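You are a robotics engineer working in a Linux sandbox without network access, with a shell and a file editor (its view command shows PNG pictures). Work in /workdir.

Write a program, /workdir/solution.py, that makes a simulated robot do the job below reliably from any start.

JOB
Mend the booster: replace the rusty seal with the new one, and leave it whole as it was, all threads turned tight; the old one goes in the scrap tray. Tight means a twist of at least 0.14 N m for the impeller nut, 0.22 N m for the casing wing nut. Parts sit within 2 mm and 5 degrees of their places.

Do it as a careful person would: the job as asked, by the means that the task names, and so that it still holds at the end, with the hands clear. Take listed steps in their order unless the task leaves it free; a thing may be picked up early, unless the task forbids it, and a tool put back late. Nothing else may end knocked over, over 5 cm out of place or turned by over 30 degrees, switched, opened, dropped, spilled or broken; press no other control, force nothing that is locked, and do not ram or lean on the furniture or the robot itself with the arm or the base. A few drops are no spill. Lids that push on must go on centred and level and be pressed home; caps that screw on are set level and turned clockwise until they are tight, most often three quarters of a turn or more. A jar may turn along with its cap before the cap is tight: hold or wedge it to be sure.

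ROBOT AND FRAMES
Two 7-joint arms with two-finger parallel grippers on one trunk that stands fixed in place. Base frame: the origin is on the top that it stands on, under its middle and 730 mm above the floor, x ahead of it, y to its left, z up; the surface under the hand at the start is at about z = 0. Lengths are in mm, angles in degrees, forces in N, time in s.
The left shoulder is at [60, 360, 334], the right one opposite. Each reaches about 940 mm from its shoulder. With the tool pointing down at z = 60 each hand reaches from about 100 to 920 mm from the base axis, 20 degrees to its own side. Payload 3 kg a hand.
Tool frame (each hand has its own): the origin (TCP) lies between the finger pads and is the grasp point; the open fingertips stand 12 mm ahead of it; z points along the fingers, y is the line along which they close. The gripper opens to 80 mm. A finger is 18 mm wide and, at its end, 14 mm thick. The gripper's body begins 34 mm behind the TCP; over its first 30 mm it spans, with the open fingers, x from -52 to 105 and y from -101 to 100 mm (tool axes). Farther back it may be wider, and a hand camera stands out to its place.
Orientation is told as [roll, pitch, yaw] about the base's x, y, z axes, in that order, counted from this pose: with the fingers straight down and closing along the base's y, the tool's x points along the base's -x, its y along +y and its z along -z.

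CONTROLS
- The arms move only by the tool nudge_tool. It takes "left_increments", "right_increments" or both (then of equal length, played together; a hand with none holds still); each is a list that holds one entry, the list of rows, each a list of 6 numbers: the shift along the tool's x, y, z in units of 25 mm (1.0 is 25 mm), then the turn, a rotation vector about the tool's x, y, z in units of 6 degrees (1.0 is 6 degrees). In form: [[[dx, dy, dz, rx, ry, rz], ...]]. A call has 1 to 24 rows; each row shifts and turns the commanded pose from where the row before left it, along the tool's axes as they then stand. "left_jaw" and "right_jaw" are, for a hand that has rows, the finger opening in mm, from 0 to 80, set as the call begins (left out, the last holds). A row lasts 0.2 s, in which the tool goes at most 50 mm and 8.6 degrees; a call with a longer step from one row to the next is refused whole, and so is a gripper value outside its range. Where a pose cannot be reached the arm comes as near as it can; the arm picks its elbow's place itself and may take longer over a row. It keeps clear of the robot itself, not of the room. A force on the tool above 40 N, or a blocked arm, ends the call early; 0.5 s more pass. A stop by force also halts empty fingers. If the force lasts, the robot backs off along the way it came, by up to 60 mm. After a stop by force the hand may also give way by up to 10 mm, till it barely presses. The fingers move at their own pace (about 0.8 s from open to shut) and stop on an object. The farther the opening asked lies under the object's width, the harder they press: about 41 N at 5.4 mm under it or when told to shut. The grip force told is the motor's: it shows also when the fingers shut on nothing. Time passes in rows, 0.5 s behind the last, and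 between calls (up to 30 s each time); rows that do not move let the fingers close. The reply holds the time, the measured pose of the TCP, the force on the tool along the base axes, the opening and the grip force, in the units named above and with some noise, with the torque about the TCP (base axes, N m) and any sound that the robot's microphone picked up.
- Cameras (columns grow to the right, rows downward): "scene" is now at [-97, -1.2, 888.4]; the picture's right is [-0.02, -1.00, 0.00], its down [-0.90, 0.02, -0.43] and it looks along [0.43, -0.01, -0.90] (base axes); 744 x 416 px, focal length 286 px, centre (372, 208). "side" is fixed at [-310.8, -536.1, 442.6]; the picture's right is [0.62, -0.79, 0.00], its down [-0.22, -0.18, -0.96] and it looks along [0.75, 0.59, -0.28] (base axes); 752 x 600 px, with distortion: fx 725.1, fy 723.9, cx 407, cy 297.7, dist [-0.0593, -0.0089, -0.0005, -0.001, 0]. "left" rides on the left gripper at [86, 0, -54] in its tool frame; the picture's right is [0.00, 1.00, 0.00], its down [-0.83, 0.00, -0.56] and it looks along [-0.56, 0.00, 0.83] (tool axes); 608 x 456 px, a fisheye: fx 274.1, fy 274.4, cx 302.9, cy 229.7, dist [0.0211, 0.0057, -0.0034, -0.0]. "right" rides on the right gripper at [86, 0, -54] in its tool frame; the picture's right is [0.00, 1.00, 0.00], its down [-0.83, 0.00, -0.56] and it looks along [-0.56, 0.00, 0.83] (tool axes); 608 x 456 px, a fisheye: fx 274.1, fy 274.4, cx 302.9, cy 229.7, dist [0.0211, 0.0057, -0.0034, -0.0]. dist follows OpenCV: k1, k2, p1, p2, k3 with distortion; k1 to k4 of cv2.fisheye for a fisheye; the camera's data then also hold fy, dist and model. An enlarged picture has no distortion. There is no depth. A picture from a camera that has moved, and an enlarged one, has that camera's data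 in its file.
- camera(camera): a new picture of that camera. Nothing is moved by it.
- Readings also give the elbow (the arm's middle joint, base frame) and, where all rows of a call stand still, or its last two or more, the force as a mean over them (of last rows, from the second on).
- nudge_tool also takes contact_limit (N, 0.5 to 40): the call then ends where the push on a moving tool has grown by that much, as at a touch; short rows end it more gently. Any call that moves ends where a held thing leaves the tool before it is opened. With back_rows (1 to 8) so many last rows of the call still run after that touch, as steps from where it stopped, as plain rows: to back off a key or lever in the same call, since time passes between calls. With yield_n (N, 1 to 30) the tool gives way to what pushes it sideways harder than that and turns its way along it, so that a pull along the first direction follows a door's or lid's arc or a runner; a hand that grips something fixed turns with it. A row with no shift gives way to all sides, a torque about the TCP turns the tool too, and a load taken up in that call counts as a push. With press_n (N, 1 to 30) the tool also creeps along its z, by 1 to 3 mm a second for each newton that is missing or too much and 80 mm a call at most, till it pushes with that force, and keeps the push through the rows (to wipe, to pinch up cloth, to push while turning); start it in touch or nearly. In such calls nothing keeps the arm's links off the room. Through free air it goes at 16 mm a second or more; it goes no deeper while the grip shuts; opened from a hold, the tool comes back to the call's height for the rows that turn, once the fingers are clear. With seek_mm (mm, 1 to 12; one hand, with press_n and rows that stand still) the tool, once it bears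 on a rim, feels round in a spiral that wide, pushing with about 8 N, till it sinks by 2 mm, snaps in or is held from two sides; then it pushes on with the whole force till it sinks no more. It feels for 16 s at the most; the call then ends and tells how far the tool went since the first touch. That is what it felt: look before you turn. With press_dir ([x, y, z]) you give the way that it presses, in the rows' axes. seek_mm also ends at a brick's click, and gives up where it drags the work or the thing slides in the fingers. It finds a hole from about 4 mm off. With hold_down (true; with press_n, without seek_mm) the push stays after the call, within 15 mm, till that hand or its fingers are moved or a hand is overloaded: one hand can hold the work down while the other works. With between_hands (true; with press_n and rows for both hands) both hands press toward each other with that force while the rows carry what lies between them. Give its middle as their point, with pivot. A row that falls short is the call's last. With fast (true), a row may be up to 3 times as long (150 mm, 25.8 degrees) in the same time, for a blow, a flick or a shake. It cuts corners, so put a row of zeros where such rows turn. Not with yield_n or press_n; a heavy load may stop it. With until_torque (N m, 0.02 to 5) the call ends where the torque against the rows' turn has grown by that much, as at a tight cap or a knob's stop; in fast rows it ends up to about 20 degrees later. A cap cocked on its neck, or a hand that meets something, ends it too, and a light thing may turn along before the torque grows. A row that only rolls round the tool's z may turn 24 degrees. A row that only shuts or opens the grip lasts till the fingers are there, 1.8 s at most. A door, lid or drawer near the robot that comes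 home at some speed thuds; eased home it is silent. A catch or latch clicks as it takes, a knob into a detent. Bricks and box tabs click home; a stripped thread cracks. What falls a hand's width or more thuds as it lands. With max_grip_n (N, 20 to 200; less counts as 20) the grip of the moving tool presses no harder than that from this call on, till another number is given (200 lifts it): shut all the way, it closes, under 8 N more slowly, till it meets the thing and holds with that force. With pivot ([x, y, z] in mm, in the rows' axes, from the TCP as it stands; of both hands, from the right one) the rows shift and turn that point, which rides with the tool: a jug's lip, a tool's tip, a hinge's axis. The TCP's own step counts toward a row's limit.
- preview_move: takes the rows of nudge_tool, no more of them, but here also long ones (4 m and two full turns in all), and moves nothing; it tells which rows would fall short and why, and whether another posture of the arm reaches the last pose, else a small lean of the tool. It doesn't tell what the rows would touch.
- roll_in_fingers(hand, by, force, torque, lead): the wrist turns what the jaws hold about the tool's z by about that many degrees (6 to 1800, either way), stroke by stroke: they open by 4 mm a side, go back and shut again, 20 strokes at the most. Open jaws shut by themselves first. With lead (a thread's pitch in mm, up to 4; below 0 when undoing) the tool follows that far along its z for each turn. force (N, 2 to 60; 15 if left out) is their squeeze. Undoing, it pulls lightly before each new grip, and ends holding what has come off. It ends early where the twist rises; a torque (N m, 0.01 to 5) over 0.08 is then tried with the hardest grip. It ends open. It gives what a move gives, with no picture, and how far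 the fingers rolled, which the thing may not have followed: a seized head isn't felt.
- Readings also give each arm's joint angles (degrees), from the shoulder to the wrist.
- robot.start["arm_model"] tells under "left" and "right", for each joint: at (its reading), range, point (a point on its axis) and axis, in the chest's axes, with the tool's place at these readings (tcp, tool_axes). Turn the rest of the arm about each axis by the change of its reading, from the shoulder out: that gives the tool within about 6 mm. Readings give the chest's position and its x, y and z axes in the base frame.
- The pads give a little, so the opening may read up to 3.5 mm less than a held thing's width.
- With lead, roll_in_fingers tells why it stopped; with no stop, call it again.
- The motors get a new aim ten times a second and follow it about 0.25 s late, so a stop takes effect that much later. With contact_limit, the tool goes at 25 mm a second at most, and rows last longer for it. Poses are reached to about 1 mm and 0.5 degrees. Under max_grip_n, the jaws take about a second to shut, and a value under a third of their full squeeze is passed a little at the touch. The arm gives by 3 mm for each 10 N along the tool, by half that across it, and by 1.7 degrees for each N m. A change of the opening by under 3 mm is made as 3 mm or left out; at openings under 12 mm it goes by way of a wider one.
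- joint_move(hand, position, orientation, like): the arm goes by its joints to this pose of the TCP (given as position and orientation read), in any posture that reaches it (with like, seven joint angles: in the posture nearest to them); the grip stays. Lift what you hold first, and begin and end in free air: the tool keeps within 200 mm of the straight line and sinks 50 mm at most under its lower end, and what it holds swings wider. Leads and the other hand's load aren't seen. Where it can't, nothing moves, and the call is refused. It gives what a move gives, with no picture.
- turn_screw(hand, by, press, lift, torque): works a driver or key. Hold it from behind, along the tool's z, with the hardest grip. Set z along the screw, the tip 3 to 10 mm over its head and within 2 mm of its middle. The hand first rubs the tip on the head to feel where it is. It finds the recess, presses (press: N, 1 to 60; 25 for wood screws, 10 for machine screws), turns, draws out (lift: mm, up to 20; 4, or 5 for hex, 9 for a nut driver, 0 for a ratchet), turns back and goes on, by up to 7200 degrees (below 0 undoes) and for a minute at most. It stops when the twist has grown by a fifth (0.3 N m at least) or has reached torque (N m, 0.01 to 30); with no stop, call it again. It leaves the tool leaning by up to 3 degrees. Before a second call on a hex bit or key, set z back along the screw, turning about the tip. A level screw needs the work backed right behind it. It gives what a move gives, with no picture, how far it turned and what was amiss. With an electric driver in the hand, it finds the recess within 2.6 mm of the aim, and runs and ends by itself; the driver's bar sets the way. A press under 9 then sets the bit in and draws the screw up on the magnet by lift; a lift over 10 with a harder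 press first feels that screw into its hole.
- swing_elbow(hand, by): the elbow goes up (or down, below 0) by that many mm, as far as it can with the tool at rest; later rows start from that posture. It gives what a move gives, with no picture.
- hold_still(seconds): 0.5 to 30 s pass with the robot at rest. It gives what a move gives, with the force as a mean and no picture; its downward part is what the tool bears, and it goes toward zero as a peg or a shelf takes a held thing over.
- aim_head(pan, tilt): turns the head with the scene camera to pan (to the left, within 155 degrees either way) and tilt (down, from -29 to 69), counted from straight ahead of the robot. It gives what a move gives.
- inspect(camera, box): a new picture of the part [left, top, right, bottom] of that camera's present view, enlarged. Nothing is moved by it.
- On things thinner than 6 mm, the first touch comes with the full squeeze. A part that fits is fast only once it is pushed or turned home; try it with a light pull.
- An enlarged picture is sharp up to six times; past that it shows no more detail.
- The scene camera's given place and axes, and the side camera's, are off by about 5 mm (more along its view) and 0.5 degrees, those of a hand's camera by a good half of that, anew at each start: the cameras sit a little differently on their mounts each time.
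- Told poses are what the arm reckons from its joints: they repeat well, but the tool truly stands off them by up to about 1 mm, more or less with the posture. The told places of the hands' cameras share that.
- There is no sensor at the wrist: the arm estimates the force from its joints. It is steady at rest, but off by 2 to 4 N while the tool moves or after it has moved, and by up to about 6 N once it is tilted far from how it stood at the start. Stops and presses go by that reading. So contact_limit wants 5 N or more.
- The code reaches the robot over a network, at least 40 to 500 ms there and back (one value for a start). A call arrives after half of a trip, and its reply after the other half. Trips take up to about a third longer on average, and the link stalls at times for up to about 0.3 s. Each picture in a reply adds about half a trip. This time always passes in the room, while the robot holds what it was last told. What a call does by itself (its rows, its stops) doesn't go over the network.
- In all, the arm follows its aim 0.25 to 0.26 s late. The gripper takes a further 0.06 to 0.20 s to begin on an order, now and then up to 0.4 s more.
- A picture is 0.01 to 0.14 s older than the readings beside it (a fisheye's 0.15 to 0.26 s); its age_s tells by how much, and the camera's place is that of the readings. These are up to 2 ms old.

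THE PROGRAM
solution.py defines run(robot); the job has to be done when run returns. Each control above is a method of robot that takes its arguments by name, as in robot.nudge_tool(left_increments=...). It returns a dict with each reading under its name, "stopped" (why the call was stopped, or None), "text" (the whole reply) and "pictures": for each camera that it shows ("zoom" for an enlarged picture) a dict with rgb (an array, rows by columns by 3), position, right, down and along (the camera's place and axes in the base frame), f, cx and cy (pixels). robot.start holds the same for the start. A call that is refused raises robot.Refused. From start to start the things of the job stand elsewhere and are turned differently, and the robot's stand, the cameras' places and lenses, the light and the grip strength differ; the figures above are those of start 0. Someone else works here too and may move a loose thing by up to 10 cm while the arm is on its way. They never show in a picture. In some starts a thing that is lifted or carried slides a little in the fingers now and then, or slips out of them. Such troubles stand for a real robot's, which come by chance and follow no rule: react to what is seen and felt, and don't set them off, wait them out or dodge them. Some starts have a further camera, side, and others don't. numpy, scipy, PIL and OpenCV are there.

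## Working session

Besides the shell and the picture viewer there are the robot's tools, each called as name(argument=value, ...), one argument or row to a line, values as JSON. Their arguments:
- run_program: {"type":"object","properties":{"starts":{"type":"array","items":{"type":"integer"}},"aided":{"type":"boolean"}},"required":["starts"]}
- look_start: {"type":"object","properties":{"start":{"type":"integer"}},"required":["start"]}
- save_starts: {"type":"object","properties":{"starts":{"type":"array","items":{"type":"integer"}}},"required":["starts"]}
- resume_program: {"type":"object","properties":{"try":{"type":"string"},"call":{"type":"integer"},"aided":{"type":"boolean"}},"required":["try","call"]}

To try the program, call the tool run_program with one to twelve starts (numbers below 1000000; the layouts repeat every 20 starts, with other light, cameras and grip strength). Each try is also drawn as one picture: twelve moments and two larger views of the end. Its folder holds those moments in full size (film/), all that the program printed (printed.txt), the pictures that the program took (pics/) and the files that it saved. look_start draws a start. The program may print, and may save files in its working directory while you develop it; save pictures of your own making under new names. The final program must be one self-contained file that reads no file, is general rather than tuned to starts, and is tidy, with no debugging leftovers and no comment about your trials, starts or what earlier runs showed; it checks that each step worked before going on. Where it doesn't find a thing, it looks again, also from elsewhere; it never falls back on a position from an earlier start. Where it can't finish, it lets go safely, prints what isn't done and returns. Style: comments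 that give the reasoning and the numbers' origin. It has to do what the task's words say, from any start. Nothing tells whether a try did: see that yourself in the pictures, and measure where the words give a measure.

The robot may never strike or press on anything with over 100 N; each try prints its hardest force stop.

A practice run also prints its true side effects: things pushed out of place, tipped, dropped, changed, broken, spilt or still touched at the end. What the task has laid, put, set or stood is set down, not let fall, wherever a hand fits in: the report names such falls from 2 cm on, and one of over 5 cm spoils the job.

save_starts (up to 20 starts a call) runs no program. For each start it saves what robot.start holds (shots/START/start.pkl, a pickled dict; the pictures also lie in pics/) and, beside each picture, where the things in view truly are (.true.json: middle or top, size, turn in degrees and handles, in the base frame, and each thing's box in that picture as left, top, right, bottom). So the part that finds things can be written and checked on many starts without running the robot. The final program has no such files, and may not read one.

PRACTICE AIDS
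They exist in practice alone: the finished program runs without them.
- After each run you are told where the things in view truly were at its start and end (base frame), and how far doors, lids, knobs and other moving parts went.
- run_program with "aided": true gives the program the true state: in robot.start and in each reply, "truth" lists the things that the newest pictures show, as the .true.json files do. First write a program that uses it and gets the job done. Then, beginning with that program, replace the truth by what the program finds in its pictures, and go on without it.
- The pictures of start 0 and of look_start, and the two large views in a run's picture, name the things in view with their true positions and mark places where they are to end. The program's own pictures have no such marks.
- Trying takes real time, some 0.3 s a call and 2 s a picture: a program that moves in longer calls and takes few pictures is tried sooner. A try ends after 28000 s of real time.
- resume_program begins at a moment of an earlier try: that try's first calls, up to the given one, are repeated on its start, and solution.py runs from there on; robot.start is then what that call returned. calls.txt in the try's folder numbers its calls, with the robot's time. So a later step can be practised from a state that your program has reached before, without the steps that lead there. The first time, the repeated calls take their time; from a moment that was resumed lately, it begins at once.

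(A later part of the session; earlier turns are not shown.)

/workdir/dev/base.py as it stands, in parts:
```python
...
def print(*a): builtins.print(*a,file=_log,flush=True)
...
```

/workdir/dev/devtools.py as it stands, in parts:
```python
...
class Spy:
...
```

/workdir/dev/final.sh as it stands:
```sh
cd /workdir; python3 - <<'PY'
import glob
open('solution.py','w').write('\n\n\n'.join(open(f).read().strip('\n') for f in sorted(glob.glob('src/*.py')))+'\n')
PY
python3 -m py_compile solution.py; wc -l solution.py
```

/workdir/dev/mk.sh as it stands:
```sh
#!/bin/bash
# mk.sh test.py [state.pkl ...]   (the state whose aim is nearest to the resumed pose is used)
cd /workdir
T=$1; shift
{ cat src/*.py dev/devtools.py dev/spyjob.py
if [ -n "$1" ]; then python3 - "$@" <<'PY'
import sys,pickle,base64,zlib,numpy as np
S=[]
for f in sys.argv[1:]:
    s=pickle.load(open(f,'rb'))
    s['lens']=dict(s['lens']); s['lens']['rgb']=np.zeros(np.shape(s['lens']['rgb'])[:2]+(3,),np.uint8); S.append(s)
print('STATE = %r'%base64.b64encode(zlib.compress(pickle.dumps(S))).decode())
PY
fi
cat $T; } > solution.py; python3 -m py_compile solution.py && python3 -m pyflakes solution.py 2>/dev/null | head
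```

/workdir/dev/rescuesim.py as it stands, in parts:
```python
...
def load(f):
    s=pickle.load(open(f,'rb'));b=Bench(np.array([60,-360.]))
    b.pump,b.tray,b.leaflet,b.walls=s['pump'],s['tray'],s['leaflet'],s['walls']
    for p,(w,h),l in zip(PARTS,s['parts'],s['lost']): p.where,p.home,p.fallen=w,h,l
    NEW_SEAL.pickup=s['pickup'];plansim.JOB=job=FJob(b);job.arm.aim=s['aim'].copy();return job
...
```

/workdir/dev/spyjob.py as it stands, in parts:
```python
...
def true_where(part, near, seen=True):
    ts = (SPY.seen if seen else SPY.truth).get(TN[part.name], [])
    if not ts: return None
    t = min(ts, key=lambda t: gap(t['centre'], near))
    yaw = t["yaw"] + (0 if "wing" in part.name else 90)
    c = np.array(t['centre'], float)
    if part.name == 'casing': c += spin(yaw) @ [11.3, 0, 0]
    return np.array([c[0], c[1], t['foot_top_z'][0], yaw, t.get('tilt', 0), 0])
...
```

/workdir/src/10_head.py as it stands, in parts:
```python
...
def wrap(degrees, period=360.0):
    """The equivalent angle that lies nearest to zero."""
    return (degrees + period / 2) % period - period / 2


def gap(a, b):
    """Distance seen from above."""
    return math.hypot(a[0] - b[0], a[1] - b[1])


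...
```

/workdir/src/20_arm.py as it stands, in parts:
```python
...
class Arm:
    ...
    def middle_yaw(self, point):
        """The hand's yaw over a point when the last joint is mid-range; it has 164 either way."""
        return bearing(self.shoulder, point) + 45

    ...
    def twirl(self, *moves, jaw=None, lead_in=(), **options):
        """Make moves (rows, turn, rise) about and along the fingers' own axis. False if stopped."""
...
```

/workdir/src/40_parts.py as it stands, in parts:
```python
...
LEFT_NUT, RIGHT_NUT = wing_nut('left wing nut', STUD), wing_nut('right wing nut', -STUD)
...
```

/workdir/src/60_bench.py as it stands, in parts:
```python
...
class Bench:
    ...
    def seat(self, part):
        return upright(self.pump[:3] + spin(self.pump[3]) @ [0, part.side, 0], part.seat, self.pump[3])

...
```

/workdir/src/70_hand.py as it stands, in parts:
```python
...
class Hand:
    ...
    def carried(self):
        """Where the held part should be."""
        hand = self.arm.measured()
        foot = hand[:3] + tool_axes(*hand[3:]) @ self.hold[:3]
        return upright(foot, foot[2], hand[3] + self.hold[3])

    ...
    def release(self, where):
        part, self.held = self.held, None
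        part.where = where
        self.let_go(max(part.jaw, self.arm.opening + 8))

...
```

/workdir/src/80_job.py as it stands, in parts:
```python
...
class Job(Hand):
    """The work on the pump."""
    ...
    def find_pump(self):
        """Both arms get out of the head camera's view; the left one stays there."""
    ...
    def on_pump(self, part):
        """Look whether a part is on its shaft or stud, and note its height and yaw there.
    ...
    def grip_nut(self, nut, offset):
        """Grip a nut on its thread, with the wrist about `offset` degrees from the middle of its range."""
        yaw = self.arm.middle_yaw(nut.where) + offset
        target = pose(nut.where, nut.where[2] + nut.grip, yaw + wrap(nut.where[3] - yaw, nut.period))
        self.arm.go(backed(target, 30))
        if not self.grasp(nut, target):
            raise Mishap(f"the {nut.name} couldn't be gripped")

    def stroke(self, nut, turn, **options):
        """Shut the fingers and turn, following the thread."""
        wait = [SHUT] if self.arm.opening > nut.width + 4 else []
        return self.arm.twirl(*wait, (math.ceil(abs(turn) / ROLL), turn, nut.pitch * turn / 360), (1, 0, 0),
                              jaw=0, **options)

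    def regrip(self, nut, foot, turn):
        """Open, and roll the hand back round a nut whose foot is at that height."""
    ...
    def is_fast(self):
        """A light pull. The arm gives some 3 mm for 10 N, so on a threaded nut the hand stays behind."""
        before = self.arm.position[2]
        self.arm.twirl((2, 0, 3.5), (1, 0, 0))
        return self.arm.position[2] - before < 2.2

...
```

```bash
cd /workdir && for r in runs/069_* runs/070_* runs/075_* runs/076_* runs/077_*; do echo "=== $r"; cut -c1-900 $r/printed.txt; done
```

```text
=== runs/069_start489
left wing nut -3 -3/-90:0.16 -6/-90:0.09 -9/-90:0.11 -12/-90:0.11 -15/-90:0.19 -18/-90:0.10 -21/-90:0.14 -24/-90:0.09 -27/-90:-0.01 -30/-90:0.04 -33/-92:0.09 -36/-95:0.18 -39/-98:0.19 -42/-101:0.32 -44/-103:0.19 -47/-106:0.26 -50/-109:0.35 -54/-112:0.44 -56/-114:0.45 -59/-117:0.42 -62/-120:0.38 -65/-122:0.39 -68/-125:0.40 -71/-128:0.55 -74/-130:0.44
left wing nut 3 -72/-131:0.08 -69/-130:0.00 -66/-130:-0.09 -63/-130:-0.09 -60/-130:-0.11 -57/-130:-0.03 -54/-130:-0.02 -51/-130:-0.20 -48/-130:-0.11 -45/-130:-0.12 -42/-130:0.09 -39/-130:0.01 -36/-130:-0.07 -33/-130:-0.09 -30/-130:-0.11 -27/-130:-0.14 -24/-130:-0.04 -21/-130:-0.02 -18/-130:-0.11 -15/-130:-0.09 -12/-130:0.03 -9/-129:-0.13 -7/-129:-0.45 -4/-126:-0.43 -1/-123:-0.40 2/-120:-0.29 5/-117:-0.43 8/-114:-0.30 11/-110:-0.27 14/-107:-0.36 17/-104:-0.28 20/-101:-0.11 24/-97:-0.20 27/-94:-0.13
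left wing nut -3 24/-94:0.17 21/-94:0.00 18/-94:0.01 15/-94:0.17 12/-94:0.18 9/-94:0.23 6/-94:0.14 3/-94:0.07 -0/-94:0.09 -3/-94:-0.06 -6/-94:-0.12 -9/-94:0.07 -12/-94:-0.01 -15/-94:0.02 -18/-94:-0.09 -21/-94:-0.10 -24/-94:0.00 -27/-94:-0.12 -30/-94:-0.05 -33/-94:-0.01 -36/-95:0.15 -39/-98:-0.08 -42/-101:0.05 -45/-103:0.13 -48/-106:0.34 -50/-109:0.35 -53/-111:0.29 -56/-114:0.43 -59/-117:0.46 -62/-120:0.29 -65/-122:0.40 -68/-125:0.44 -71/-127:0.53 -74/-130:0.64 -77/-133:0.63 -80/-136:0.62 -83/-139:0.63 -86/-141:0.63 -89/-144:0.70 -92/-146:0.75
right wing nut 3 3/-90:0.03 6/-90:-0.13 9/-90:-0.03 12/-90:-0.09 15/-89:-0.05 18/-89:-0.11 21/-89:-0.03 24/-89:-0.06 27/-89:-0.18 30/-89:-0.11 33/-88:-0.04 36/-85:-0.11 39/-82:-0.22 42/-79:-0.17 45/-76:-0.12 48/-73:-0.11
right wing nut -3 45/-73:-0.03 42/-73:-0.16 39/-73:-0.05 36/-74:-0.06 33/-74:-0.08 30/-74:-0.07 27/-74:0.00 24/-75:-0.04 21/-75:0.15 18/-75:0.02 15/-76:0.03 12/-76:0.02 9/-76:0.07 6/-76:0.00 3/-76:0.00 0/-76:0.19 -3/-76:0.02 -6/-76:0.01 -9/-77:0.09 -12/-77:-0.04 -15/-77:0.12 -18/-79:0.16 -21/-81:0.25 -24/-84:0.25 -27/-87:0.12 -30/-90:0.22 -33/-93:0.19 -35/-95:0.16 -39/-98:0.26 -41/-101:0.27 -44/-104:0.09 -48/-107:0.17 -50/-109:0.19 -54/-112:0.39 -56/-115:0.41 -59/-118:0.39 -62/-120:0.34 -65/-123:0.47 -68/-126:0.51 -71/-129:0.60
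=== runs/070_start489
right wing nut -9 -9/-99:-0.06 -18/-108:-0.09 -27/-117:0.03 -36/-126:-0.04 -45/-135:-0.09 -54/-144:-0.01 -63/-153:0.09 -72/-162:0.02 -81/-170:0.15 -90/-173:-0.07 -99/-176:0.04 -108/-180:0.05 -117/179:0.08 -126/174:0.17 -135/165:0.10 -144/156:0.06
right wing nut -6 -6/156:0.11 -12/156:0.04 -18/156:0.00 -24/156:-0.08 -30/155:0.02 -35/152:0.24 -42/146:0.11 -47/140:0.14 -54/134:0.03 -59/129:0.15 -65/123:0.22 -71/117:0.35 -77/112:0.32 -83/106:0.33 -89/100:0.34 -95/94:0.53 -101/88:0.62 -107/83:0.40 -113/77:0.60 -119/71:0.61 -125/66:0.62 -130/66:1.14 -135/66:1.22 -140/66:1.85
right wing nut -5 -5/66:0.04 -10/66:-0.05 -15/66:0.01 -20/66:0.10 -25/66:0.19 -29/66:0.20 -33/66:0.95 -38/66:1.05 -43/66:1.34 -47/66:1.73 -51/66:2.20 -55/65:2.88
right wing nut 5 -53/66:1.09 -49/66:0.94 -44/66:0.76 -39/66:0.62 -34/66:0.57 -30/66:0.02 -25/66:-0.09 -20/67:-0.16 -15/67:-0.07 -10/68:-0.22 -5/68:-0.03 -0/69:-0.04 5/69:-0.09 10/69:-0.10 15/69:-0.06 20/70:-0.10 25/70:-0.02 30/71:-0.12 35/71:-0.09 39/74:-0.09 45/78:-0.17 49/83:-0.24 54/88:-0.32 60/93:-0.10
=== runs/075_start515
right wing nut undoing, 3 deg steps: [-0.02 -0.26 -0.09 -0.11 -0.04 -0.06 -0.02 -0.08 -0.04  0.   -0.17 -0.22 -0.17 -0.07]
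left wing nut undoing, 3 deg steps: [-0.05  0.02 -0.05 -0.12  0.01  0.02 -0.01  0.   -0.08 -0.09 -0.26 -0.76 -0.99 -0.97]
=== runs/076_start515
r -12 -115:0.19 -127:-0.01 -138:0.09 -140:0.00 -149:0.08 -160:0.12 -171:-0.11 -178:-0.01 176:0.00 [293.0, 41.0, 116.0] 0 [82.0, 151.0]
r -12 176:0.15 169:0.03 166:0.01 156:0.14 144:0.00 132:0.11 120:0.11 108:-0.01 97:0.03 [293.0, 41.0, 116.0] 0 [82.0, 150.0]
r -8 97:0.03 96:0.09 96:0.13 91:0.05 84:0.13 77:0.17 69:0.25 61:0.17 53:0.06 45:0.05 38:0.22 29:0.18 [293.0, 41.0, 116.0] 0 [82.0, 150.0]
r -5 29:0.01 29:0.04 29:0.04 29:0.06 29:0.17 28:0.21 23:0.26 19:0.04 14:0.05 9:-0.04 4:0.06 -1:0.19 -6:0.31 -11:0.09 -16:0.37 -20:0.19 -25:0.21 -30:0.16 [293.0, 41.0, 116.0] 0 [82.0, 150.0]
r 5 -30:-0.12 -30:-0.08 -30:0.00 -29:-0.02 -29:-0.12 -29:0.03 -29:0.04 -29:0.06 -29:-0.05 -29:-0.09 -29:-0.04 -29:-0.05 -27:-0.26 -22:-0.17 -17:-0.05 -12:-0.16 -7:-0.09 -2:-0.04 3:0.01 8:-0.04 13:-0.04 18:-0.14 23:-0.13 28:0.00 [293.0, 41.0, 116.0] 0 [82.0, 150.0]
=== runs/077_start495
r -20 -149:0.26 -169:0.53 171:0.37 162:0.38 147:0.35 119:0.36 [293.0, 40.0, 116.0] 0 [82.0, 150.0]
r -12 119:0.44 116:0.47 113:0.22 101:0.35 89:0.52 77:0.51 65:0.56 53:0.58 42:0.69 [293.0, 40.0, 116.0] 0 [82.0, 150.0]
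r -5 42:0.19 42:0.18 42:0.20 42:0.32 42:0.35 42:0.57 38:0.73 34:0.77 29:0.74 24:0.78 20:0.85 15:0.83 11:0.96 11:1.55 11:1.74 [293.0, 40.0, 116.0] 0 [82.0, 150.0]
r 4 11:1.22 11:1.09 11:0.60 11:0.16 11:0.24 12:0.04 12:-0.01 12:0.10 12:0.18 12:0.09 12:0.07 12:0.18 12:0.19 12:0.34 12:0.02 12:0.16 12:0.22 12:0.17 12:-0.07 14:-0.01 17:-0.08 21:-0.22 25:0.06 30:-0.34 34:-0.29 38:-0.22 42:-0.18 46:-0.19 51:0.02 78:0.04 [293.0, 40.0, 116.0] 0 [82.0, 150.0]
```

```bash
cd /workdir && cat > dev/t58.py <<'EOF'
def run(robot):
    global SPY, JOB
    rep = robot.camera(camera='right')
    SPY = Spy(robot)
    SPY.start = dict(robot.start, arm_model={'right': {'point': [[60, -360, 0]]}, 'left': {'point': [[60, 360, 0]]}}, pictures=rep['pictures'])
    JOB = job = Job(SPY); arm = job.arm
    job.find_pump()
    for nut in (LEFT_NUT, RIGHT_NUT):
        def true_yaw():
            for cam in ('right', 'scene'):
                job.robot.camera(camera=cam); t = true_where(nut, job.bench.seat(nut))
                if t is not None and gap(t, job.bench.seat(nut)) < 10: return t[3], t[2]
            return None, None
        job.on_pump(nut)
        y, z = true_yaw(); total = 0.0; y0 = y; seen = [(0, z)]
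        def advance(expected):
            nonlocal y, total
            y2, z2 = true_yaw()
            if y2 is None: y2 = y + expected
            total += expected + wrap(y2 - y - expected, 360); y = y2
            seen.append((round(total), z2))
        foot, end = nut.where[2], arm.middle_yaw(nut.where) + 90
        job.grip_nut(nut, -30)
        free = False
        while not free and total < 2700:
            while arm.aim[3] < end - 1 and not free:
                turn = min(end - arm.aim[3], max(FINE - total, 15))
                job.stroke(nut, turn); foot += nut.pitch * turn / 360
                advance(turn)
                if total > FINE - 20:
                    free = not job.is_fast(); arm.twirl((2, 0, -3.5), (1, 0, 0))
            if not free: job.regrip(nut, foot, -180)
        print(nut.name, 'start yaw', y0, 'crossings', [(a, b) for a, b in zip(seen, seen[1:]) if a[1] != b[1] and b[0] - a[0] < 40], 'free', free, seen[-2:])
        job.release(job.carried())
FINE = 1600
EOF
bash dev/mk.sh dev/t58.py; grep -E "STEP (tighten|check)" runs/073_start495/log.txt; python3 - <<'EOF'
import glob,json,pickle,numpy as np,re
for d in sorted(glob.glob('runs/073_*')):
    pics=json.load(open(d+'/pics.json'))
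    out=[]
    for n in ('left wing nut','right wing nut'):
        ys=[(p.get('kind'),p['true'][3]) for p in pics if p.get('part')==n and p.get('true')]
        out.append(' '.join('%s:%.0f'%(k[:1],y) for k,y in ys[-4:])+' -> %.0f'%((ys[-4][1]-ys[-1][1]+180)%360-180))
    print(d[-3:], ' | '.join(out))
EOF
```

```text
STEP tighten impeller nut 589
STEP tighten left wing nut 840
STEP tighten right wing nut 840
STEP check_scrap rusty seal 1004
494 h:70 p:-102 p:-102 p:-19 -> 89 | h:45 p:-122 p:-121 p:19 -> 26
495 h:67 p:-115 p:-115 p:1 -> 66 | h:60 p:-129 p:-129 p:11 -> 49
496 h:90 p:-93 p:-93 p:7 -> 83 | h:67 p:-104 p:-104 p:38 -> 29
497 h:64 p:-117 p:-117 p:-24 -> 88 | h:55 p:-121 p:-120 p:23 -> 32
498 h:69 p:-102 p:-102 p:-11 -> 80 | h:61 p:-103 p:-102 p:40 -> 21
499 h:67 p:-125 p:-125 p:-37 -> 104 | h:59 p:-108 p:-107 p:34 -> 25
500 h:-113 p:70 p:70 p:166 -> 81 | h:65 p:-111 p:-111 p:30 -> 35
501 h:64 p:-111 p:-111 p:-25 -> 89 | h:55 p:-124 p:-124 p:22 -> 33
502 h:57 p:-118 p:-118 p:-30 -> 87 | h:60 p:-125 p:-124 p:19 -> 41
503 h:70 p:-111 p:-111 p:-11 -> 81 | h:61 p:-118 p:-118 p:23 -> 38
504 h:48 p:-132 p:-132 p:-37 -> 85 | h:59 p:-120 p:-119 p:22 -> 37
507 h:89 p:-91 p:-91 p:13 -> 76 | h:74 p:-106 p:-106 p:36 -> 38
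```

resume_program(
  try="060_start489",
  call=37,
  aided=true,
)

```text
start 489: the program ran to its end; ended at 665 s after 425 calls; force stops 0; side effects: none; picture: runs/088_start489/film.png
truly, at the start (base frame, mm): new seal middle [253.0, 170.0, 8.0], turned -162.0 degrees; closed pump impeller middle [255.0, 40.0, 113.0], turned -90.0 degrees; blue booster casing middle [243.0, 40.0, 116.0], turned -90.0 degrees; impeller nut middle [255.0, 40.0, 125.0], turned -90.0 degrees; casing wing nut middle [255.0, 98.0, 137.0], turned -90.0 degrees; casing wing nut middle [255.0, -18.0, 137.0], turned -90.0 degrees; scrap tray top [253.0, -102.0, 4.0], turned 93.0 degrees; booster pump leaflet middle [546.0, -22.0, 133.0], turned -89.0 degrees; scrap tray middle [253.0, -102.0, 13.0], turned 93.0 degrees
truly, at the end (base frame, mm): new seal middle [253.0, 170.0, 8.0], turned -162.0 degrees; closed pump impeller middle [255.0, 40.0, 113.0], turned -90.0 degrees; blue booster casing middle [244.0, 40.0, 116.0], turned -90.0 degrees; impeller nut middle [255.0, 40.0, 125.0], turned -90.0 degrees; casing wing nut middle [255.0, 98.0, 143.0], turned -83.0 degrees; casing wing nut middle [255.0, -18.0, 143.0], turned -76.0 degrees; scrap tray top [253.0, -102.0, 4.0], turned 93.0 degrees; scrap tray middle [253.0, -102.0, 13.0], turned 93.0 degrees; booster pump leaflet middle [546.0, -22.0, 133.0], turned -89.0 degrees
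left wing nut start yaw -90.0 crossings [((1615, np.float64(131.0)), (1630, np.float64(132.0))), ((1988, np.float64(132.0)), (2003, np.float64(133.0)))] free True [(2152, np.float64(133.0)), (2167, np.float64(133.0))]
right wing nut start yaw -90.0 crossings [((1615, np.float64(131.0)), (1630, np.float64(132.0))), ((1980, np.float64(132.0)), (1995, np.float64(133.0)))] free True [(2160, np.float64(133.0)), (2175, np.float64(133.0))]
```

```bash
cd /workdir && bash dev/final.sh; python3 - <<'EOF'
import glob,json,numpy as np
E=[]
for d in sorted(glob.glob('runs/073_*')):
    pics=json.load(open(d+'/pics.json'))
    e=[((p['where'][3]-p['true'][3]+30)%60-30) for p in pics if p.get('part')=='impeller nut' and p.get('true') and p['kind']=='pump']
    print(d[-3:], np.round(e,1))
EOF
cat runs/074_start512/printed.txt; ls runs/074_start512/pics | tail -8
```

```text
1956 solution.py
494 [-0.3 -0.9 -0.8  0.2 -0.8 -0.4 -0.3]
495 [ 0.  -5.1  0.1  0.1 -0.2  0.1 -0.1 -0.5]
496 [-0.3 -0.1 -0.1 -0.1 -0.7 -0.1 -0.4]
497 [-0.   0.  -0.   0.1  0.4 -0.4  0.4]
498 [-0.  -0.5 -0.5  0.3 -0.1  0.2 -0.4]
499 [-0.2 -0.7 -0.6 -0.6 -0.2 -0.3 -0.1]
500 [ 0.   0.4  0.4  0.  -0.1 -0.1 -0.1]
501 [-0.   0.2  0.3  0.2 -0.5 -0.2 -0.3]
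502 [-0.1 -0.4 -0.3 -0.3 -0.7 -0.3  0.4]
503 [-0.2  0.3  0.3 -0.2 -0.4 -0.6 -0.8]
504 [-0.2 -0.2 -0.1  0.3 -0.3 -0.1 -0.3]
507 [-0.   0.   0.1 -0.   0.1 -0.3  0.1]
Trying again: the impeller slipped out of the fingers.
Trying again: the impeller slipped out of the fingers.
Stopped: the hand has no room to take the impeller.
Not done: take off the impeller, take off the spacer, scrap the rusty seal, put on the new seal, put on the spacer, put on the impeller, put on the impeller nut, tighten the impeller nut, put on the casing, put on the right wing nut, put on the left wing nut, tighten the wing nuts, check the scrap tray.
679_zoom.json
679_zoom.png
696_zoom.json
696_zoom.png
700_zoom.json
700_zoom.png
701_zoom.json
701_zoom.png
```

View /workdir/runs/074_start512/film.png

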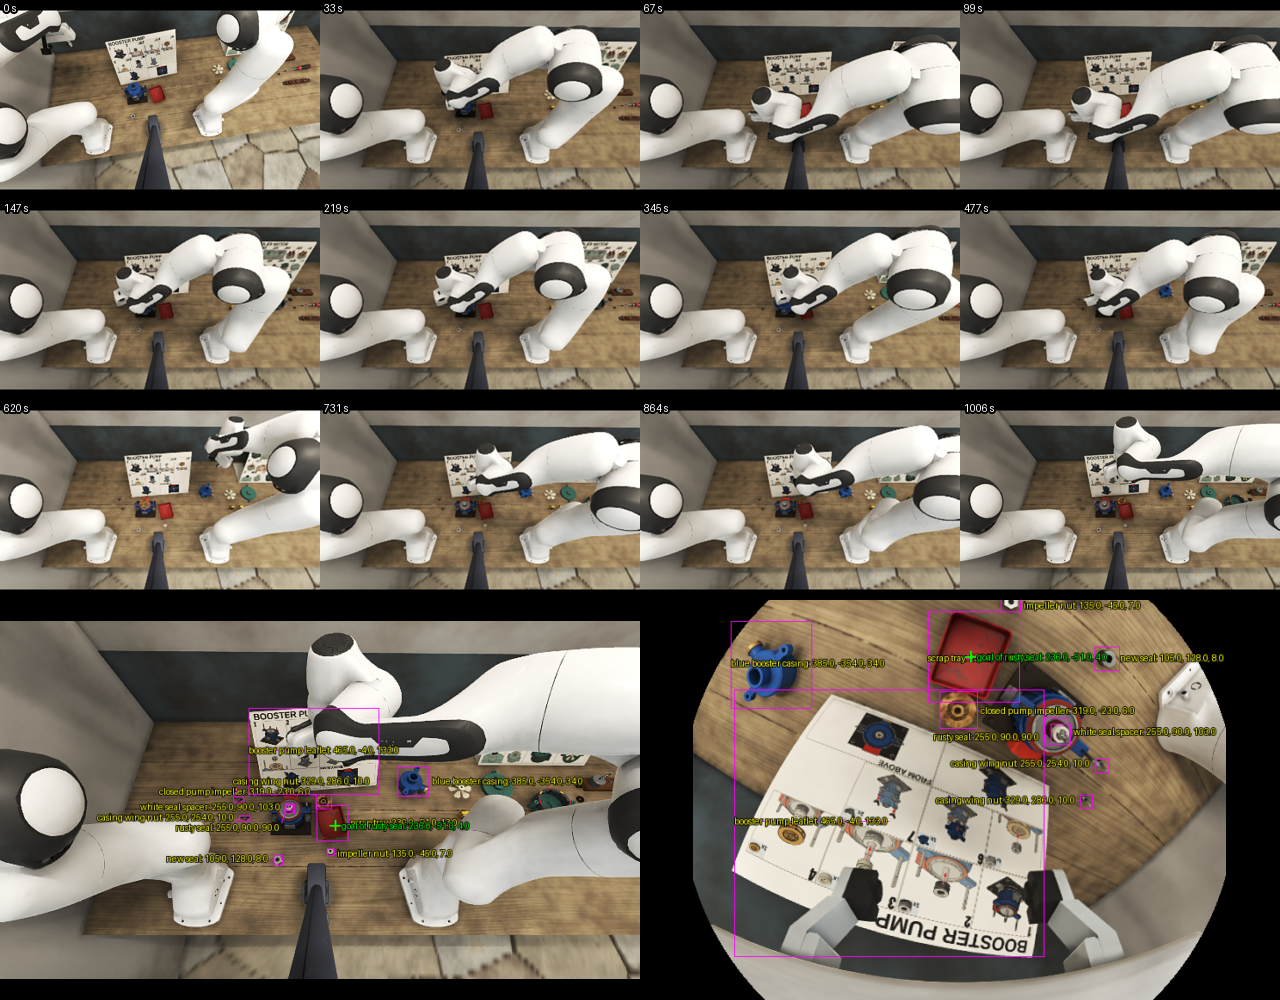

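```bash
cd /workdir && cat src/70_hand.py
```

```text
# ------------------------------------------------------------------ finding and handling

SEEN = 0.55  # share of an outline on edges from which a part counts as found
LEANS = (0, 12, 24, 35, -12, -24, 40)
SLANTS = (0, 12, 24, 35, -15, -30, -45)  # leans for what has fallen
ASIDES = (0, -10, 10, -20, 20)  # how far a finger may draw it in
THINNEST = 2.0  # a wing is 4 thick, and the pads give


def stilt(lean):
    """How high the TCP has to stay over a top: the hand's lowest corner is a fingertip's or the bracket's."""
    corners = np.array([(9, 0, FINGERTIP), (-9, 0, FINGERTIP), (105, 0, -57), (-52, 0, -43)])
    return (-corners @ tool_axes(0, lean)[2] + [0, 0, 3, 3]).max()


def grip_height(part, lean):
    return max(part.grip + 9.5 * abs(math.sin(math.radians(lean))), stilt(lean))


class Hand:
    """Finds, takes and sets down parts with the right arm.

    `hold` is the held part's foot in the tool's axes, then the part's yaw less the hand's, and the
    lean at which the part hangs upright.
    """

    def __init__(self, robot):
        self.robot = robot
        self.arm = Arm(robot, 'right')
        self.camera = HandCamera(robot, self.arm)
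        self.bench = Bench(self.arm.shoulder)
        self.held = self.hold = None

    # -- moving

    def height(self):
        """Of the TCP on its ways. A part is carried just over the studs, so that it can't fall far."""
        part = self.held
        return STUD_TOP + 15 + part.grip + part.fallen * part.radius / 2 if part else TRAVEL

    def move(self, *targets, **options):
        """As Arm.go, with an eye on the held part: without it the fingers shut further."""
        part, arrived = self.held, self.arm.go(*targets, **options)
        if part and self.arm.opening < (THINNEST if part.fallen else part.width - 3):
            self.held, part.where, part.fallen = None, upright(self.arm.position), True
            self.arm.jaws(part.jaw)  # they may have shut on the shaft
            raise Mishap(f'the {part.name} slipped out of the fingers')
        return arrived

    def follow(self, legs, **options):
        """Go through lists of poses, and set the elbow right after each. False if stopped."""
        for leg in legs:
            if not self.move(*leg, rest=1, **options):
                return False
            self.arm.raise_elbow()
        return True

    def rise(self):
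        if self.arm.aim[2] < self.height() - 5:
            self.arm.raise_elbow()
            if not self.follow([[aloft(self.arm.aim, self.height())]]):
                raise Mishap(f'the arm was stopped as it rose ({self.arm.stop})')
        if not self.held:
            self.arm.untwist()

    def sink(self, target, **options):
        """Go down 60 at a time, since the elbow drifts most there. False if stopped."""
        return self.follow([[stage] for stage in between(self.arm.aim, [target], 60)], **options)

    def travel(self, target, jaw=None):
        """Go to a pose by a free way, the last of it, downward, at half speed."""
        arm = self.arm
        self.rise()
        boxes = hand_boxes(max(arm.opening, jaw or 0), self.held)
        way = self.way(aloft(target, self.height()), boxes, self.bench.cloud())
        if way is None:
            self.bench.barred.append(target)
            raise Mishap('the hand finds no free way')
        if not (self.follow([way], jaw=jaw) and (target[2] >= way[-1][2] or self.sink(target, step=20))):
            self.bench.barred.append(target)
            raise Mishap(f'the arm was stopped on its way ({arm.stop})')
        arm.trim(0.6)

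    def way(self, target, boxes, cloud, margin=0):
        """Up, across and down along the fingers; by way of the pump, or over the leaflet, if need be."""
        low = self.height()
        start, end = aloft(self.arm.aim, low), aloft(target, low)
        over_pump = pose(self.bench.pump, low, (start[3] + end[3]) / 2)
        least = min(0, margin, self.bench.clearance([start], boxes, cloud) - 1)
        for z, stops in itertools.product(sorted({low, low + 18, TRAVEL, 290, 350}), ([], [over_pump])):
            corners = [pose(there, max(there[2], z), *there[3:]) for there in (start, *stops, end)]
            across = map(self.arm.unfolded, between(start, corners, 40))
            way = [start, *across, end, target]
            room = self.bench.clearance(between(start, way, 20, 12), boxes, cloud)
            if room > least and self.arm.can_reach(*way):
                return way
        return None

    def choose(self, targets, boxes, cloud, margin):
        """The first of the poses that the hand can get to with that much room to spare, or None."""
        for target in targets:
            if (self.arm.span(target) >= FOLDED + 3 and not self.bench.bars(target)
                    and self.bench.clearance([target], boxes, cloud) >= margin
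                    and self.way(target, boxes, cloud, margin)):
                return target
        return None

    def yaws(self, point, phase=0.0, period=15.0, best=None):
        """The hand's yaws over a point that equal `phase`; first those near `best`, or easy for the wrist."""
        middle = self.arm.middle_yaw(point)
        yaws = middle + wrap(phase - middle, period) + np.arange(-360, 361, period)
        best = middle if best is None else best
        return sorted(yaws[abs(yaws - middle) <= 150], key=lambda yaw: abs(yaw - best))

    def hover(self, point, anew=False):
        """Go where the camera sees a point, as nearly over it as can be. False if there is no such place.

        With `anew` the camera moves by 110 or more, which is base enough to tell depth.
        """
        def lens(there):
            return there[:3] + tool_axes(*there[3:]) @ self.camera.offset

        def sees(there):  # over 45 degrees off the lens's axis, enlarged pictures are smeared
            ray = (point[:3] - lens(there)) @ tool_axes(*there[3:])
            return (ray @ self.camera.mount['along'] > 0.7 * np.linalg.norm(ray)
                    and not (anew and gap(lens(there), lens(self.arm.aim)) < 110))

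        # The camera looks back under the hand, so it should be on the side away from the pump.
        outward = bearing(point, self.bench.pump)
        targets = (pose(place, self.height(), yaw) for place in np.linspace(point[:2], self.bench.pump[:2], 5)
                   for yaw in sorted(self.yaws(place, period=30), key=lambda yaw: abs(wrap(yaw - outward))))
        boxes = hand_boxes(self.arm.opening, self.held)
        target = self.choose(filter(sees, targets), boxes, self.bench.cloud(), MARGIN)
        if target is not None:
            self.travel(target)
        return target is not None

    # -- finding

    def sight(self, part, guess, reach, turn):
        """Look closely for a part near a guess, from where the hand is. Returns its pose or None."""
        view = self.camera.look(guess[:3] + [0, 0, part.height / 2], part.radius + reach + 10)
        where, share = fit(view, part, guess, grid(reach, 0.5), 0.5, turn)
        return where if share >= SEEN else None

    def scan(self, part, middle):
        """The same as far as someone may move it. That picture is coarse, so likenesses get a second look."""
        view = self.camera.look(middle[:3], part.radius + 120)
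        shifts = grid(110, 1.8)
        known = [other.where for other in PARTS if other is not part and other.where is not None]
        for _ in range(3):
            for where in known:
                shifts = shifts[np.linalg.norm(middle[:2] + shifts[:, :2] - where[:2], axis=1) > 18]
            likeness, share = fit(view, part, middle, shifts, 1.8, 180)
            where = self.sight(part, likeness, 5, 15) if share > SEEN else None
            if where is not None:
                return where
            known = [likeness]
        return None

    def two_views(self, point, radius):
        """Pictures of a place from two sides, or none if the hand can't get there."""
        views = []
        with contextlib.suppress(Mishap):
            while len(views) < 2 and self.hover(point, anew=bool(views)):
                views.append(self.camera.look(point, radius))
        return views if len(views) == 2 else []

    def suspects(self, part):
        """Places where a fallen part's middle may be: likely ones ever farther round, then doubtful ones."""
        bench, level, doubtful = self.bench, max((part.height + part.width) / 4, 10), []
        last, top = upright(part.where, level)[:3], bench.pump[:3] + [0, 0, 120]
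        # Over the pump it is mostly caught by the tip of its own shaft or stud.
        yield upright(bench.seat(part), 140 if part.side else 123)[:3] if gap(last, top) < 70 else last
        stations = [top] + bench.stations(last, 115)
        for station in sorted(stations, key=lambda spot: gap(spot, last) - spot[2] / 2):
            if station is top:
                radius, shifts = 100, np.concatenate([grid(75, 3) + [0, 0, z] for z in range(-30, 31, 5)])
            else:
                radius, shifts = 130, grid(110, 2.5)
            places, views = bench.vacant(station + shifts, part), self.two_views(station, radius)
            if not views or not len(places):
                continue
            for rank, (score, place) in enumerate(blobs(views, part, places)):
                if score > 0.28 and rank < 4:
                    yield place
                else:
                    doubtful.append((score, place))
        for _, place in sorted(doubtful, key=FIRST, reverse=True)[:40]:
            yield place

    def hunt(self, part):
        """The pose of a part that may lie anywhere and anyhow."""
        reach, tried = 20 if part.radius > 20 else 10, []  # how far a patch of colour may be off its middle
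        for place in self.suspects(part):
            if all(np.linalg.norm(place - other) > reach / 2 for other in tried):
                tried.append(place)
                views = self.two_views(place, min(part.radius, 42) + reach + 8)
                where, share = fit_fallen(views, part, place, reach) if views else (None, 0)
                if share >= part.proof and not self.bench.explains(part, where):
                    return where
        raise Trouble(f"the {part.name} isn't to be seen anywhere")

    def find(self, part):
        """Look where the part stood and round that place; hunt for it if it isn't there or has fallen."""
        last, where = upright(part.where, 0, part.where[3]), None
        if not part.fallen and on_bench(part.where) and self.hover(last):
            where = self.sight(part, last, 15, 30)
            where = self.scan(part, last) if where is None else where
        if where is None:
            part.where = self.hunt(part)
            if np.hypot(*part.where[4:]) < 15 and part.where[2] < 8 and gap(part.where, self.bench.tray) > 60:
                where = self.sight(part, upright(part.where), 4, 180)
        part.fallen = where is None
        part.where = part.where if part.fallen else where

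    def find_tray(self):
        """Look where the tray was, and then ever farther round that place."""
        last = self.bench.tray[:3]
        for station in [last] + sorted(self.bench.stations(last, 150), key=lambda spot: gap(spot, last)):
            if self.hover(station, anew=station is not last):
                score, where = spot_tray(self.camera.look(station, 190), station, 130)
                if score > SPOTTED:
                    self.bench.tray = where
                    return
        raise Trouble("the scrap tray isn't to be seen")

    # -- taking

    def grips(self, part, leans):
        """Poses for taking a part off the bench. Held as it was set down, it goes back turned as it was."""
        where, best = part.where, None if part.home is None else part.home[3]
        skews = (0, -9, 9, -18, 18, -27, 27) if part.side else (0,)  # wings have 29 of play in the fingers
        for lean, skew in itertools.product(leans, skews):
            for yaw in self.yaws(where, where[3] + skew, part.period or 5, best):
                yield pose(where, where[2] + grip_height(part, lean), yaw, lean)

    def choose_grip(self, part, cloud):
        """Upright if possible, or None. The boxes and balls err on the big side, so at a pinch 2 will do."""
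        for leans, margin in (([0], ROOMY), (LEANS, MARGIN), (LEANS, 2)):
            target = self.choose(self.grips(part, leans), hand_boxes(part.jaw), cloud, margin)
            if target is not None:
                return target
        return None

    def grasp(self, part, target):
        """Come down round a part whose place is known, and shut. True if it is in the fingers."""
        arm = self.arm
        if not (arm.settle(backed(target, min(part.height, 25) + FINGERTIP + 3 - min(part.grip, 15)))
                and arm.go(target, step=3, contact_limit=8)):
            return False
        arm.jaws(0)
        if abs(arm.opening - part.width) > 2:
            arm.jaws(part.jaw)
            return False
        hand = arm.measured()
        offset = (part.where[:3] - hand[:3]) @ tool_axes(*hand[3:])
        self.hold = np.array([offset[0], 0.0, offset[2], part.where[3] - hand[3], hand[4]])
        self.held, part.where = part, None
        return True

    def take(self, part):
        """Take a part off the bench, with the hand upright.

        From a cramped place it is first fetched out with a leaning hand. It may be moved at any
        time, so the hand looks again on its way down.
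        """
        for attempt in range(7):
            target = self.stand(part)
            if target[4]:
                self.reserve(part, target[4])
            elif part.home is None:
                part.home = target
            self.travel(backed(target, 50), jaw=part.jaw)
            where = self.sight(part, part.where, 4, 10)
            if where is not None:
                target[:2], target[3] = where[:2], target[3] + wrap(where[3] - part.where[3], 180)
                part.where = where
            if where is not None and self.grasp(part, target):
                if not target[4]:
                    return
                self.park()
            elif attempt:  # then something may be in the way of the camera or the fingers
                self.bench.barred.append(target)
        raise Trouble(f"the {part.name} couldn't be taken")

    def stand(self, part):
        """See to it that a part stands on the bench with room to be taken. Returns the pose for that."""
        for _ in range(7):
            self.find(part)
            target = None if part.fallen else self.choose_grip(part, self.bench.cloud(part))
            if target is not None and (not target[4] or self.has_home(part, target[4])):
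                return target
            self.salvage(part)
        raise Trouble(f"the {part.name} couldn't be stood upright")

    # -- picking up what has fallen

    def pinch(self, part, yaw, lean):
        """A grip on a part as it lies: the pose, the part's width in it, and how poor it is, in degrees."""
        axes = tool_axes(yaw, lean)
        points = hull(part) @ axes
        flanks = [points[side * points[:, 1] > (side * points[:, 1]).max() - 1] for side in (-1, 1)]
        left, right = (flank.mean(0) for flank in flanks)
        skew = math.degrees(math.acos((right - left)[1] / np.linalg.norm(right - left)))
        # The tips go 7 past the flanks. If the bench stops them, their low corner takes the part.
        tcp, lowest = (left + right) / 2 - [0, 0, FINGERTIP - 7], (points @ axes[2]).min() + stilt(lean)
        tcp[0] -= np.sign(lean) * np.clip(lowest - tcp @ axes[2], 0, 4.5)
        tcp[2] += max(lowest - tcp @ axes[2], 0) / axes[2, 2]
        reaches = [(flank - tcp).T for flank in flanks]
        bite = min(np.minimum(FINGERTIP - z, 9 - np.abs(x)).max() for x, _, z in reaches)
        flaw = 2 * skew + np.interp(bite, (1, 3, 5), (99, 10, 0))  # the last 3 of a fingertip are rounded
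        return np.array([*axes @ tcp, yaw, lean]), np.ptp(points[:, 1]), flaw

    def rescues(self, part):
        """Ways to pick up a part: (pose, width, leans needed where it is set down). The best come first.

        From 12 degrees any part rocks gently onto its foot. From over 42 it may fall back, so then
        there must be room to take it again with the opposite lean.
        """
        top, ways = attitude(part.where)[:, 2], []
        for yaw, lean in itertools.product(self.yaws(part.where, bearing((0, 0), top), 10), SLANTS):
            target, width, flaw = self.pinch(part, yaw, lean)
            for final in SLANTS + (-55, -63) if flaw < 45 and self.arm.can_lean(target, yaw, lean) else ():
                upness = tool_axes(yaw, final)[2] @ tool_axes(yaw, lean).T @ top
                tilt = math.degrees(math.acos(np.clip(abs(upness) if part.reversible else upness, -1, 1)))
                leans = (final,) if tilt < 42 else (final, 24 if final <= 0 else -45)
                awkward = 0.2 * (abs(lean) + abs(final)) + stilt(final) / 2  # let go high, it bounces
                cost = np.interp(tilt, (12, 42, 43, 180), (12, 42, 80, 150)) + awkward + flaw
                ways.append((cost, target, width, leans))
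        return [way[1:] for way in sorted(ways, key=FIRST)]

    def choose_rescue(self, part):
        """The best of these ways that there is room for, with the opening to use.

        At a pinch the hand stands aside and one finger draws the part in. Last, it uses up what the
        boxes and balls are oversize by, most with low things: it goes down by feel, so a touch stops it.
        """
        ways, bore = self.rescues(part), hull(part).mean(0)[:2]  # the shaft may be in that
        cloud, slim = (each[np.linalg.norm(each[:, :2] - bore, axis=1) > 6]
                       for each in (self.bench.cloud(part), self.bench.cloud(part, slim=True)))
        slim[slim[:, 2] + slim[:, 3] < 30, 3] -= 3
        has_home = functools.cache(self.has_home)
        for slack, asides, near, margin in ((12, [0], cloud, MARGIN), (8, ASIDES, cloud, 0),
                                            (6, ASIDES, slim, -5.5)):
            tried = set()
            for (centred, width, leans), aside in itertools.product(ways, asides):
                target = centred + [*aside * spin(centred[3])[:, 1], 0, 0]
                jaw = width + slack + 2 * abs(aside)
                if jaw > 80 or tuple(target) in tried:
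                    continue
                if self.choose([target], hand_boxes(jaw), near, margin) is None:
                    tried.add(tuple(target))
                elif has_home(part, *leans):
                    return target, width, jaw, leans
        raise Trouble(f'the hand has no room to take the {part.name}')

    def salvage(self, part):
        """Pick up a part however it lies, and set it down in the open, turned toward upright."""
        arm = self.arm
        part.fallen, part.home = True, None
        target, width, jaw, leans = self.choose_rescue(part)
        self.reserve(part, *leans)
        self.travel(aloft(target), jaw=jaw)
        self.sink(backed(target, -1.5), step=2, contact_limit=8)
        # Fingers that slid over the part would wedge it against the bench, so at first they stop short.
        for opening in (width - 6, 0):
            if arm.position[2] < target[2] + 8 and arm.opening > width - 5:
                arm.jaws(opening)
        if not width - 5 < arm.opening < width + 3:
            self.bench.barred.append(target)
            self.let_go(jaw)
            return
        hand, turned, last = arm.measured(), tool_axes(0, leans[0]), part.where
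        hanging = (np.vstack([hull(part), last[:3]]) - hand[:3]) @ tool_axes(*hand[3:]) @ turned.T
        foot = np.array([*hanging.mean(0)[:2], min(hanging[:, 2].min(), -stilt(leans[0]))])
        self.held, self.hold, part.where = part, np.array([*(foot @ turned), 0, leans[0]]), None
        if not on_bench(last) and not self.move(arm.raised(STUD_TOP + 10 - last[2]), step=4):  # off its shaft
            self.release(last)
            raise Mishap(f'the {part.name} is caught on the pump')
        self.park()
        part.home = None

    # -- holding

    def carried(self):
        """Where the held part should be."""
        hand = self.arm.measured()
        foot = hand[:3] + tool_axes(*hand[3:]) @ self.hold[:3]
        return upright(foot, foot[2], hand[3] + self.hold[3])

    def bring(self, where, yaw, tilt=0.0):
        """The hand's pose that puts the held part's foot at `where`."""
        lean = self.hold[4] + tilt
        return np.array([*(where[:3] - tool_axes(yaw, lean) @ self.hold[:3]), yaw, lean])

    def has_slid(self):
        """True if the held part's outline isn't within 1.7 of where it should be, as the camera sees it."""
        part, expected = self.held, self.carried()
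        view = self.camera.look(expected[:3] + [0, 0, part.grip * 0.6], part.radius + 12)
        strokes = outline_at(view, part, expected)
        turns = range(-30, 31, 6) if part.side else [0]  # wings have play between the fingers
        best = search(view, strokes, [expected + [0, 0, 0, turn, 0, 0] for turn in turns], grid(1, 0.5), 0.4)
        where, share = refine(view, strokes, best[1], np.diag([1, 1, 1, 3, 2, 2]))
        expected[3] = where[3]
        found, due = (view.project(placed(strokes, there).mean(1)) for there in (where, expected))
        return share < 0.45 or np.sqrt(((found - due) ** 2).sum(1).mean()) > 1.7 * view.scale(where[:3])

    # -- setting down

    def set_down(self, target):
        """Lower the held part till it touches, with the hand near that pose; let go and draw back."""
        self.travel(aloft(target, target[2] + 25))
        if self.move(target + [0, 0, 6, 0, 0], step=3, contact_limit=8):
            self.move(target - [0, 0, 4, 0, 0], step=1, contact_limit=6)
        foot = self.carried()
        self.release(upright(foot, 0, foot[3]))

    def release(self, where):
        part, self.held = self.held, None
        part.where = where
        self.let_go(max(part.jaw, self.arm.opening + 8))

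    def let_go(self, jaw):
        self.arm.jaws(jaw)
        self.arm.go(aloft(self.arm.aim, self.arm.aim[2] + 30), step=15)
        self.arm.rebase()

    def is_bare(self, home, radius):
        """True if nothing over 4 mm wide lies there; the cracks between the planks are narrower."""
        spot = np.append(home[:2], 0)
        if not self.hover(spot):
            return False
        view = self.camera.look(spot, radius + 10)
        x, y = np.meshgrid(*[np.arange(-radius, radius, 1.5)] * 2)
        wood = sample(view.paint('wood'), view.project(spot + np.dstack([x, y, 0 * x])))
        other = (wood < 0.5) & (np.hypot(x, y) < radius)
        return cv2.erode(other.astype(np.uint8), np.ones((3, 3), np.uint8)).sum() < 6

    def suits(self, part, home, cloud, leans=(), room=MARGIN):
        """True if there is room for the hand at that home, upright and with these leans.

        A fallen part that is being turned over doesn't stay, so it needs less room. A wing nut is
        turned over about the line of its wings, and then has to be taken at right angles to that.
        """
        boxes, passing = hand_boxes(part.jaw, part), part.fallen and any(leans)
        poses = [pose(home, grip_height(part, lean), home[3], lean) for lean in {0, *leans}]
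        if passing and not all(self.arm.can_lean(home, home[3], lean) for lean in leans):
            return False
        needs = [[there] for there in poses]
        if part.fallen and part.side:
            needs.append([pose(home, part.grip, yaw) for yaw in self.yaws(home, home[3] + 90, 180)])
        return (self.bench.clearance(poses, boxes, cloud) >= (MARGIN if passing else room)
                and (passing or not self.bench.hinders(part, home, room))
                and all(self.choose(either, boxes, cloud, 0) is not None for either in needs))

    def homes(self, part, *leans, rooms=(ROOMY, MARGIN)):
        """Poses for setting a part aside, at places 40 or more apart. The roomy ones come first."""
        cloud, found = self.bench.cloud(part, homes=True), []
        for room, spot in itertools.product(rooms, self.bench.free_spots(part)):
            if all(gap(spot, other) >= 40 for other in found):
                poses = (pose(spot, part.grip, yaw) for yaw in self.yaws(spot, period=10)[:24])
                home = next((there for there in poses if self.suits(part, there, cloud, leans, room)), None)
                if home is not None:
                    found.append(home)
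                    yield home

    def has_home(self, part, *leans):
        return next(self.homes(part, *leans), None) is not None

    def reserve(self, part, *leans):
        """See that nothing else lies at a part's home, or else find it another."""
        planned = part.home is not None and self.suits(part, part.home, self.bench.cloud(part), leans)
        for home in itertools.chain([part.home] if planned else [], self.homes(part, *leans)):
            lies_there = part.where is not None and gap(part.where, home) < 2 * part.radius
            if lies_there or self.is_bare(home, part.radius + 15):
                part.home = home
                return
        raise Trouble(f'there is no free place for the {part.name}')

    def park(self):
        part = self.held
        if part.home is None or self.bench.bars(self.bring(upright(part.home), part.home[3])):
            self.reserve(part, round(self.hold[4]))
        self.set_down(self.bring(upright(part.home), part.home[3]))
```

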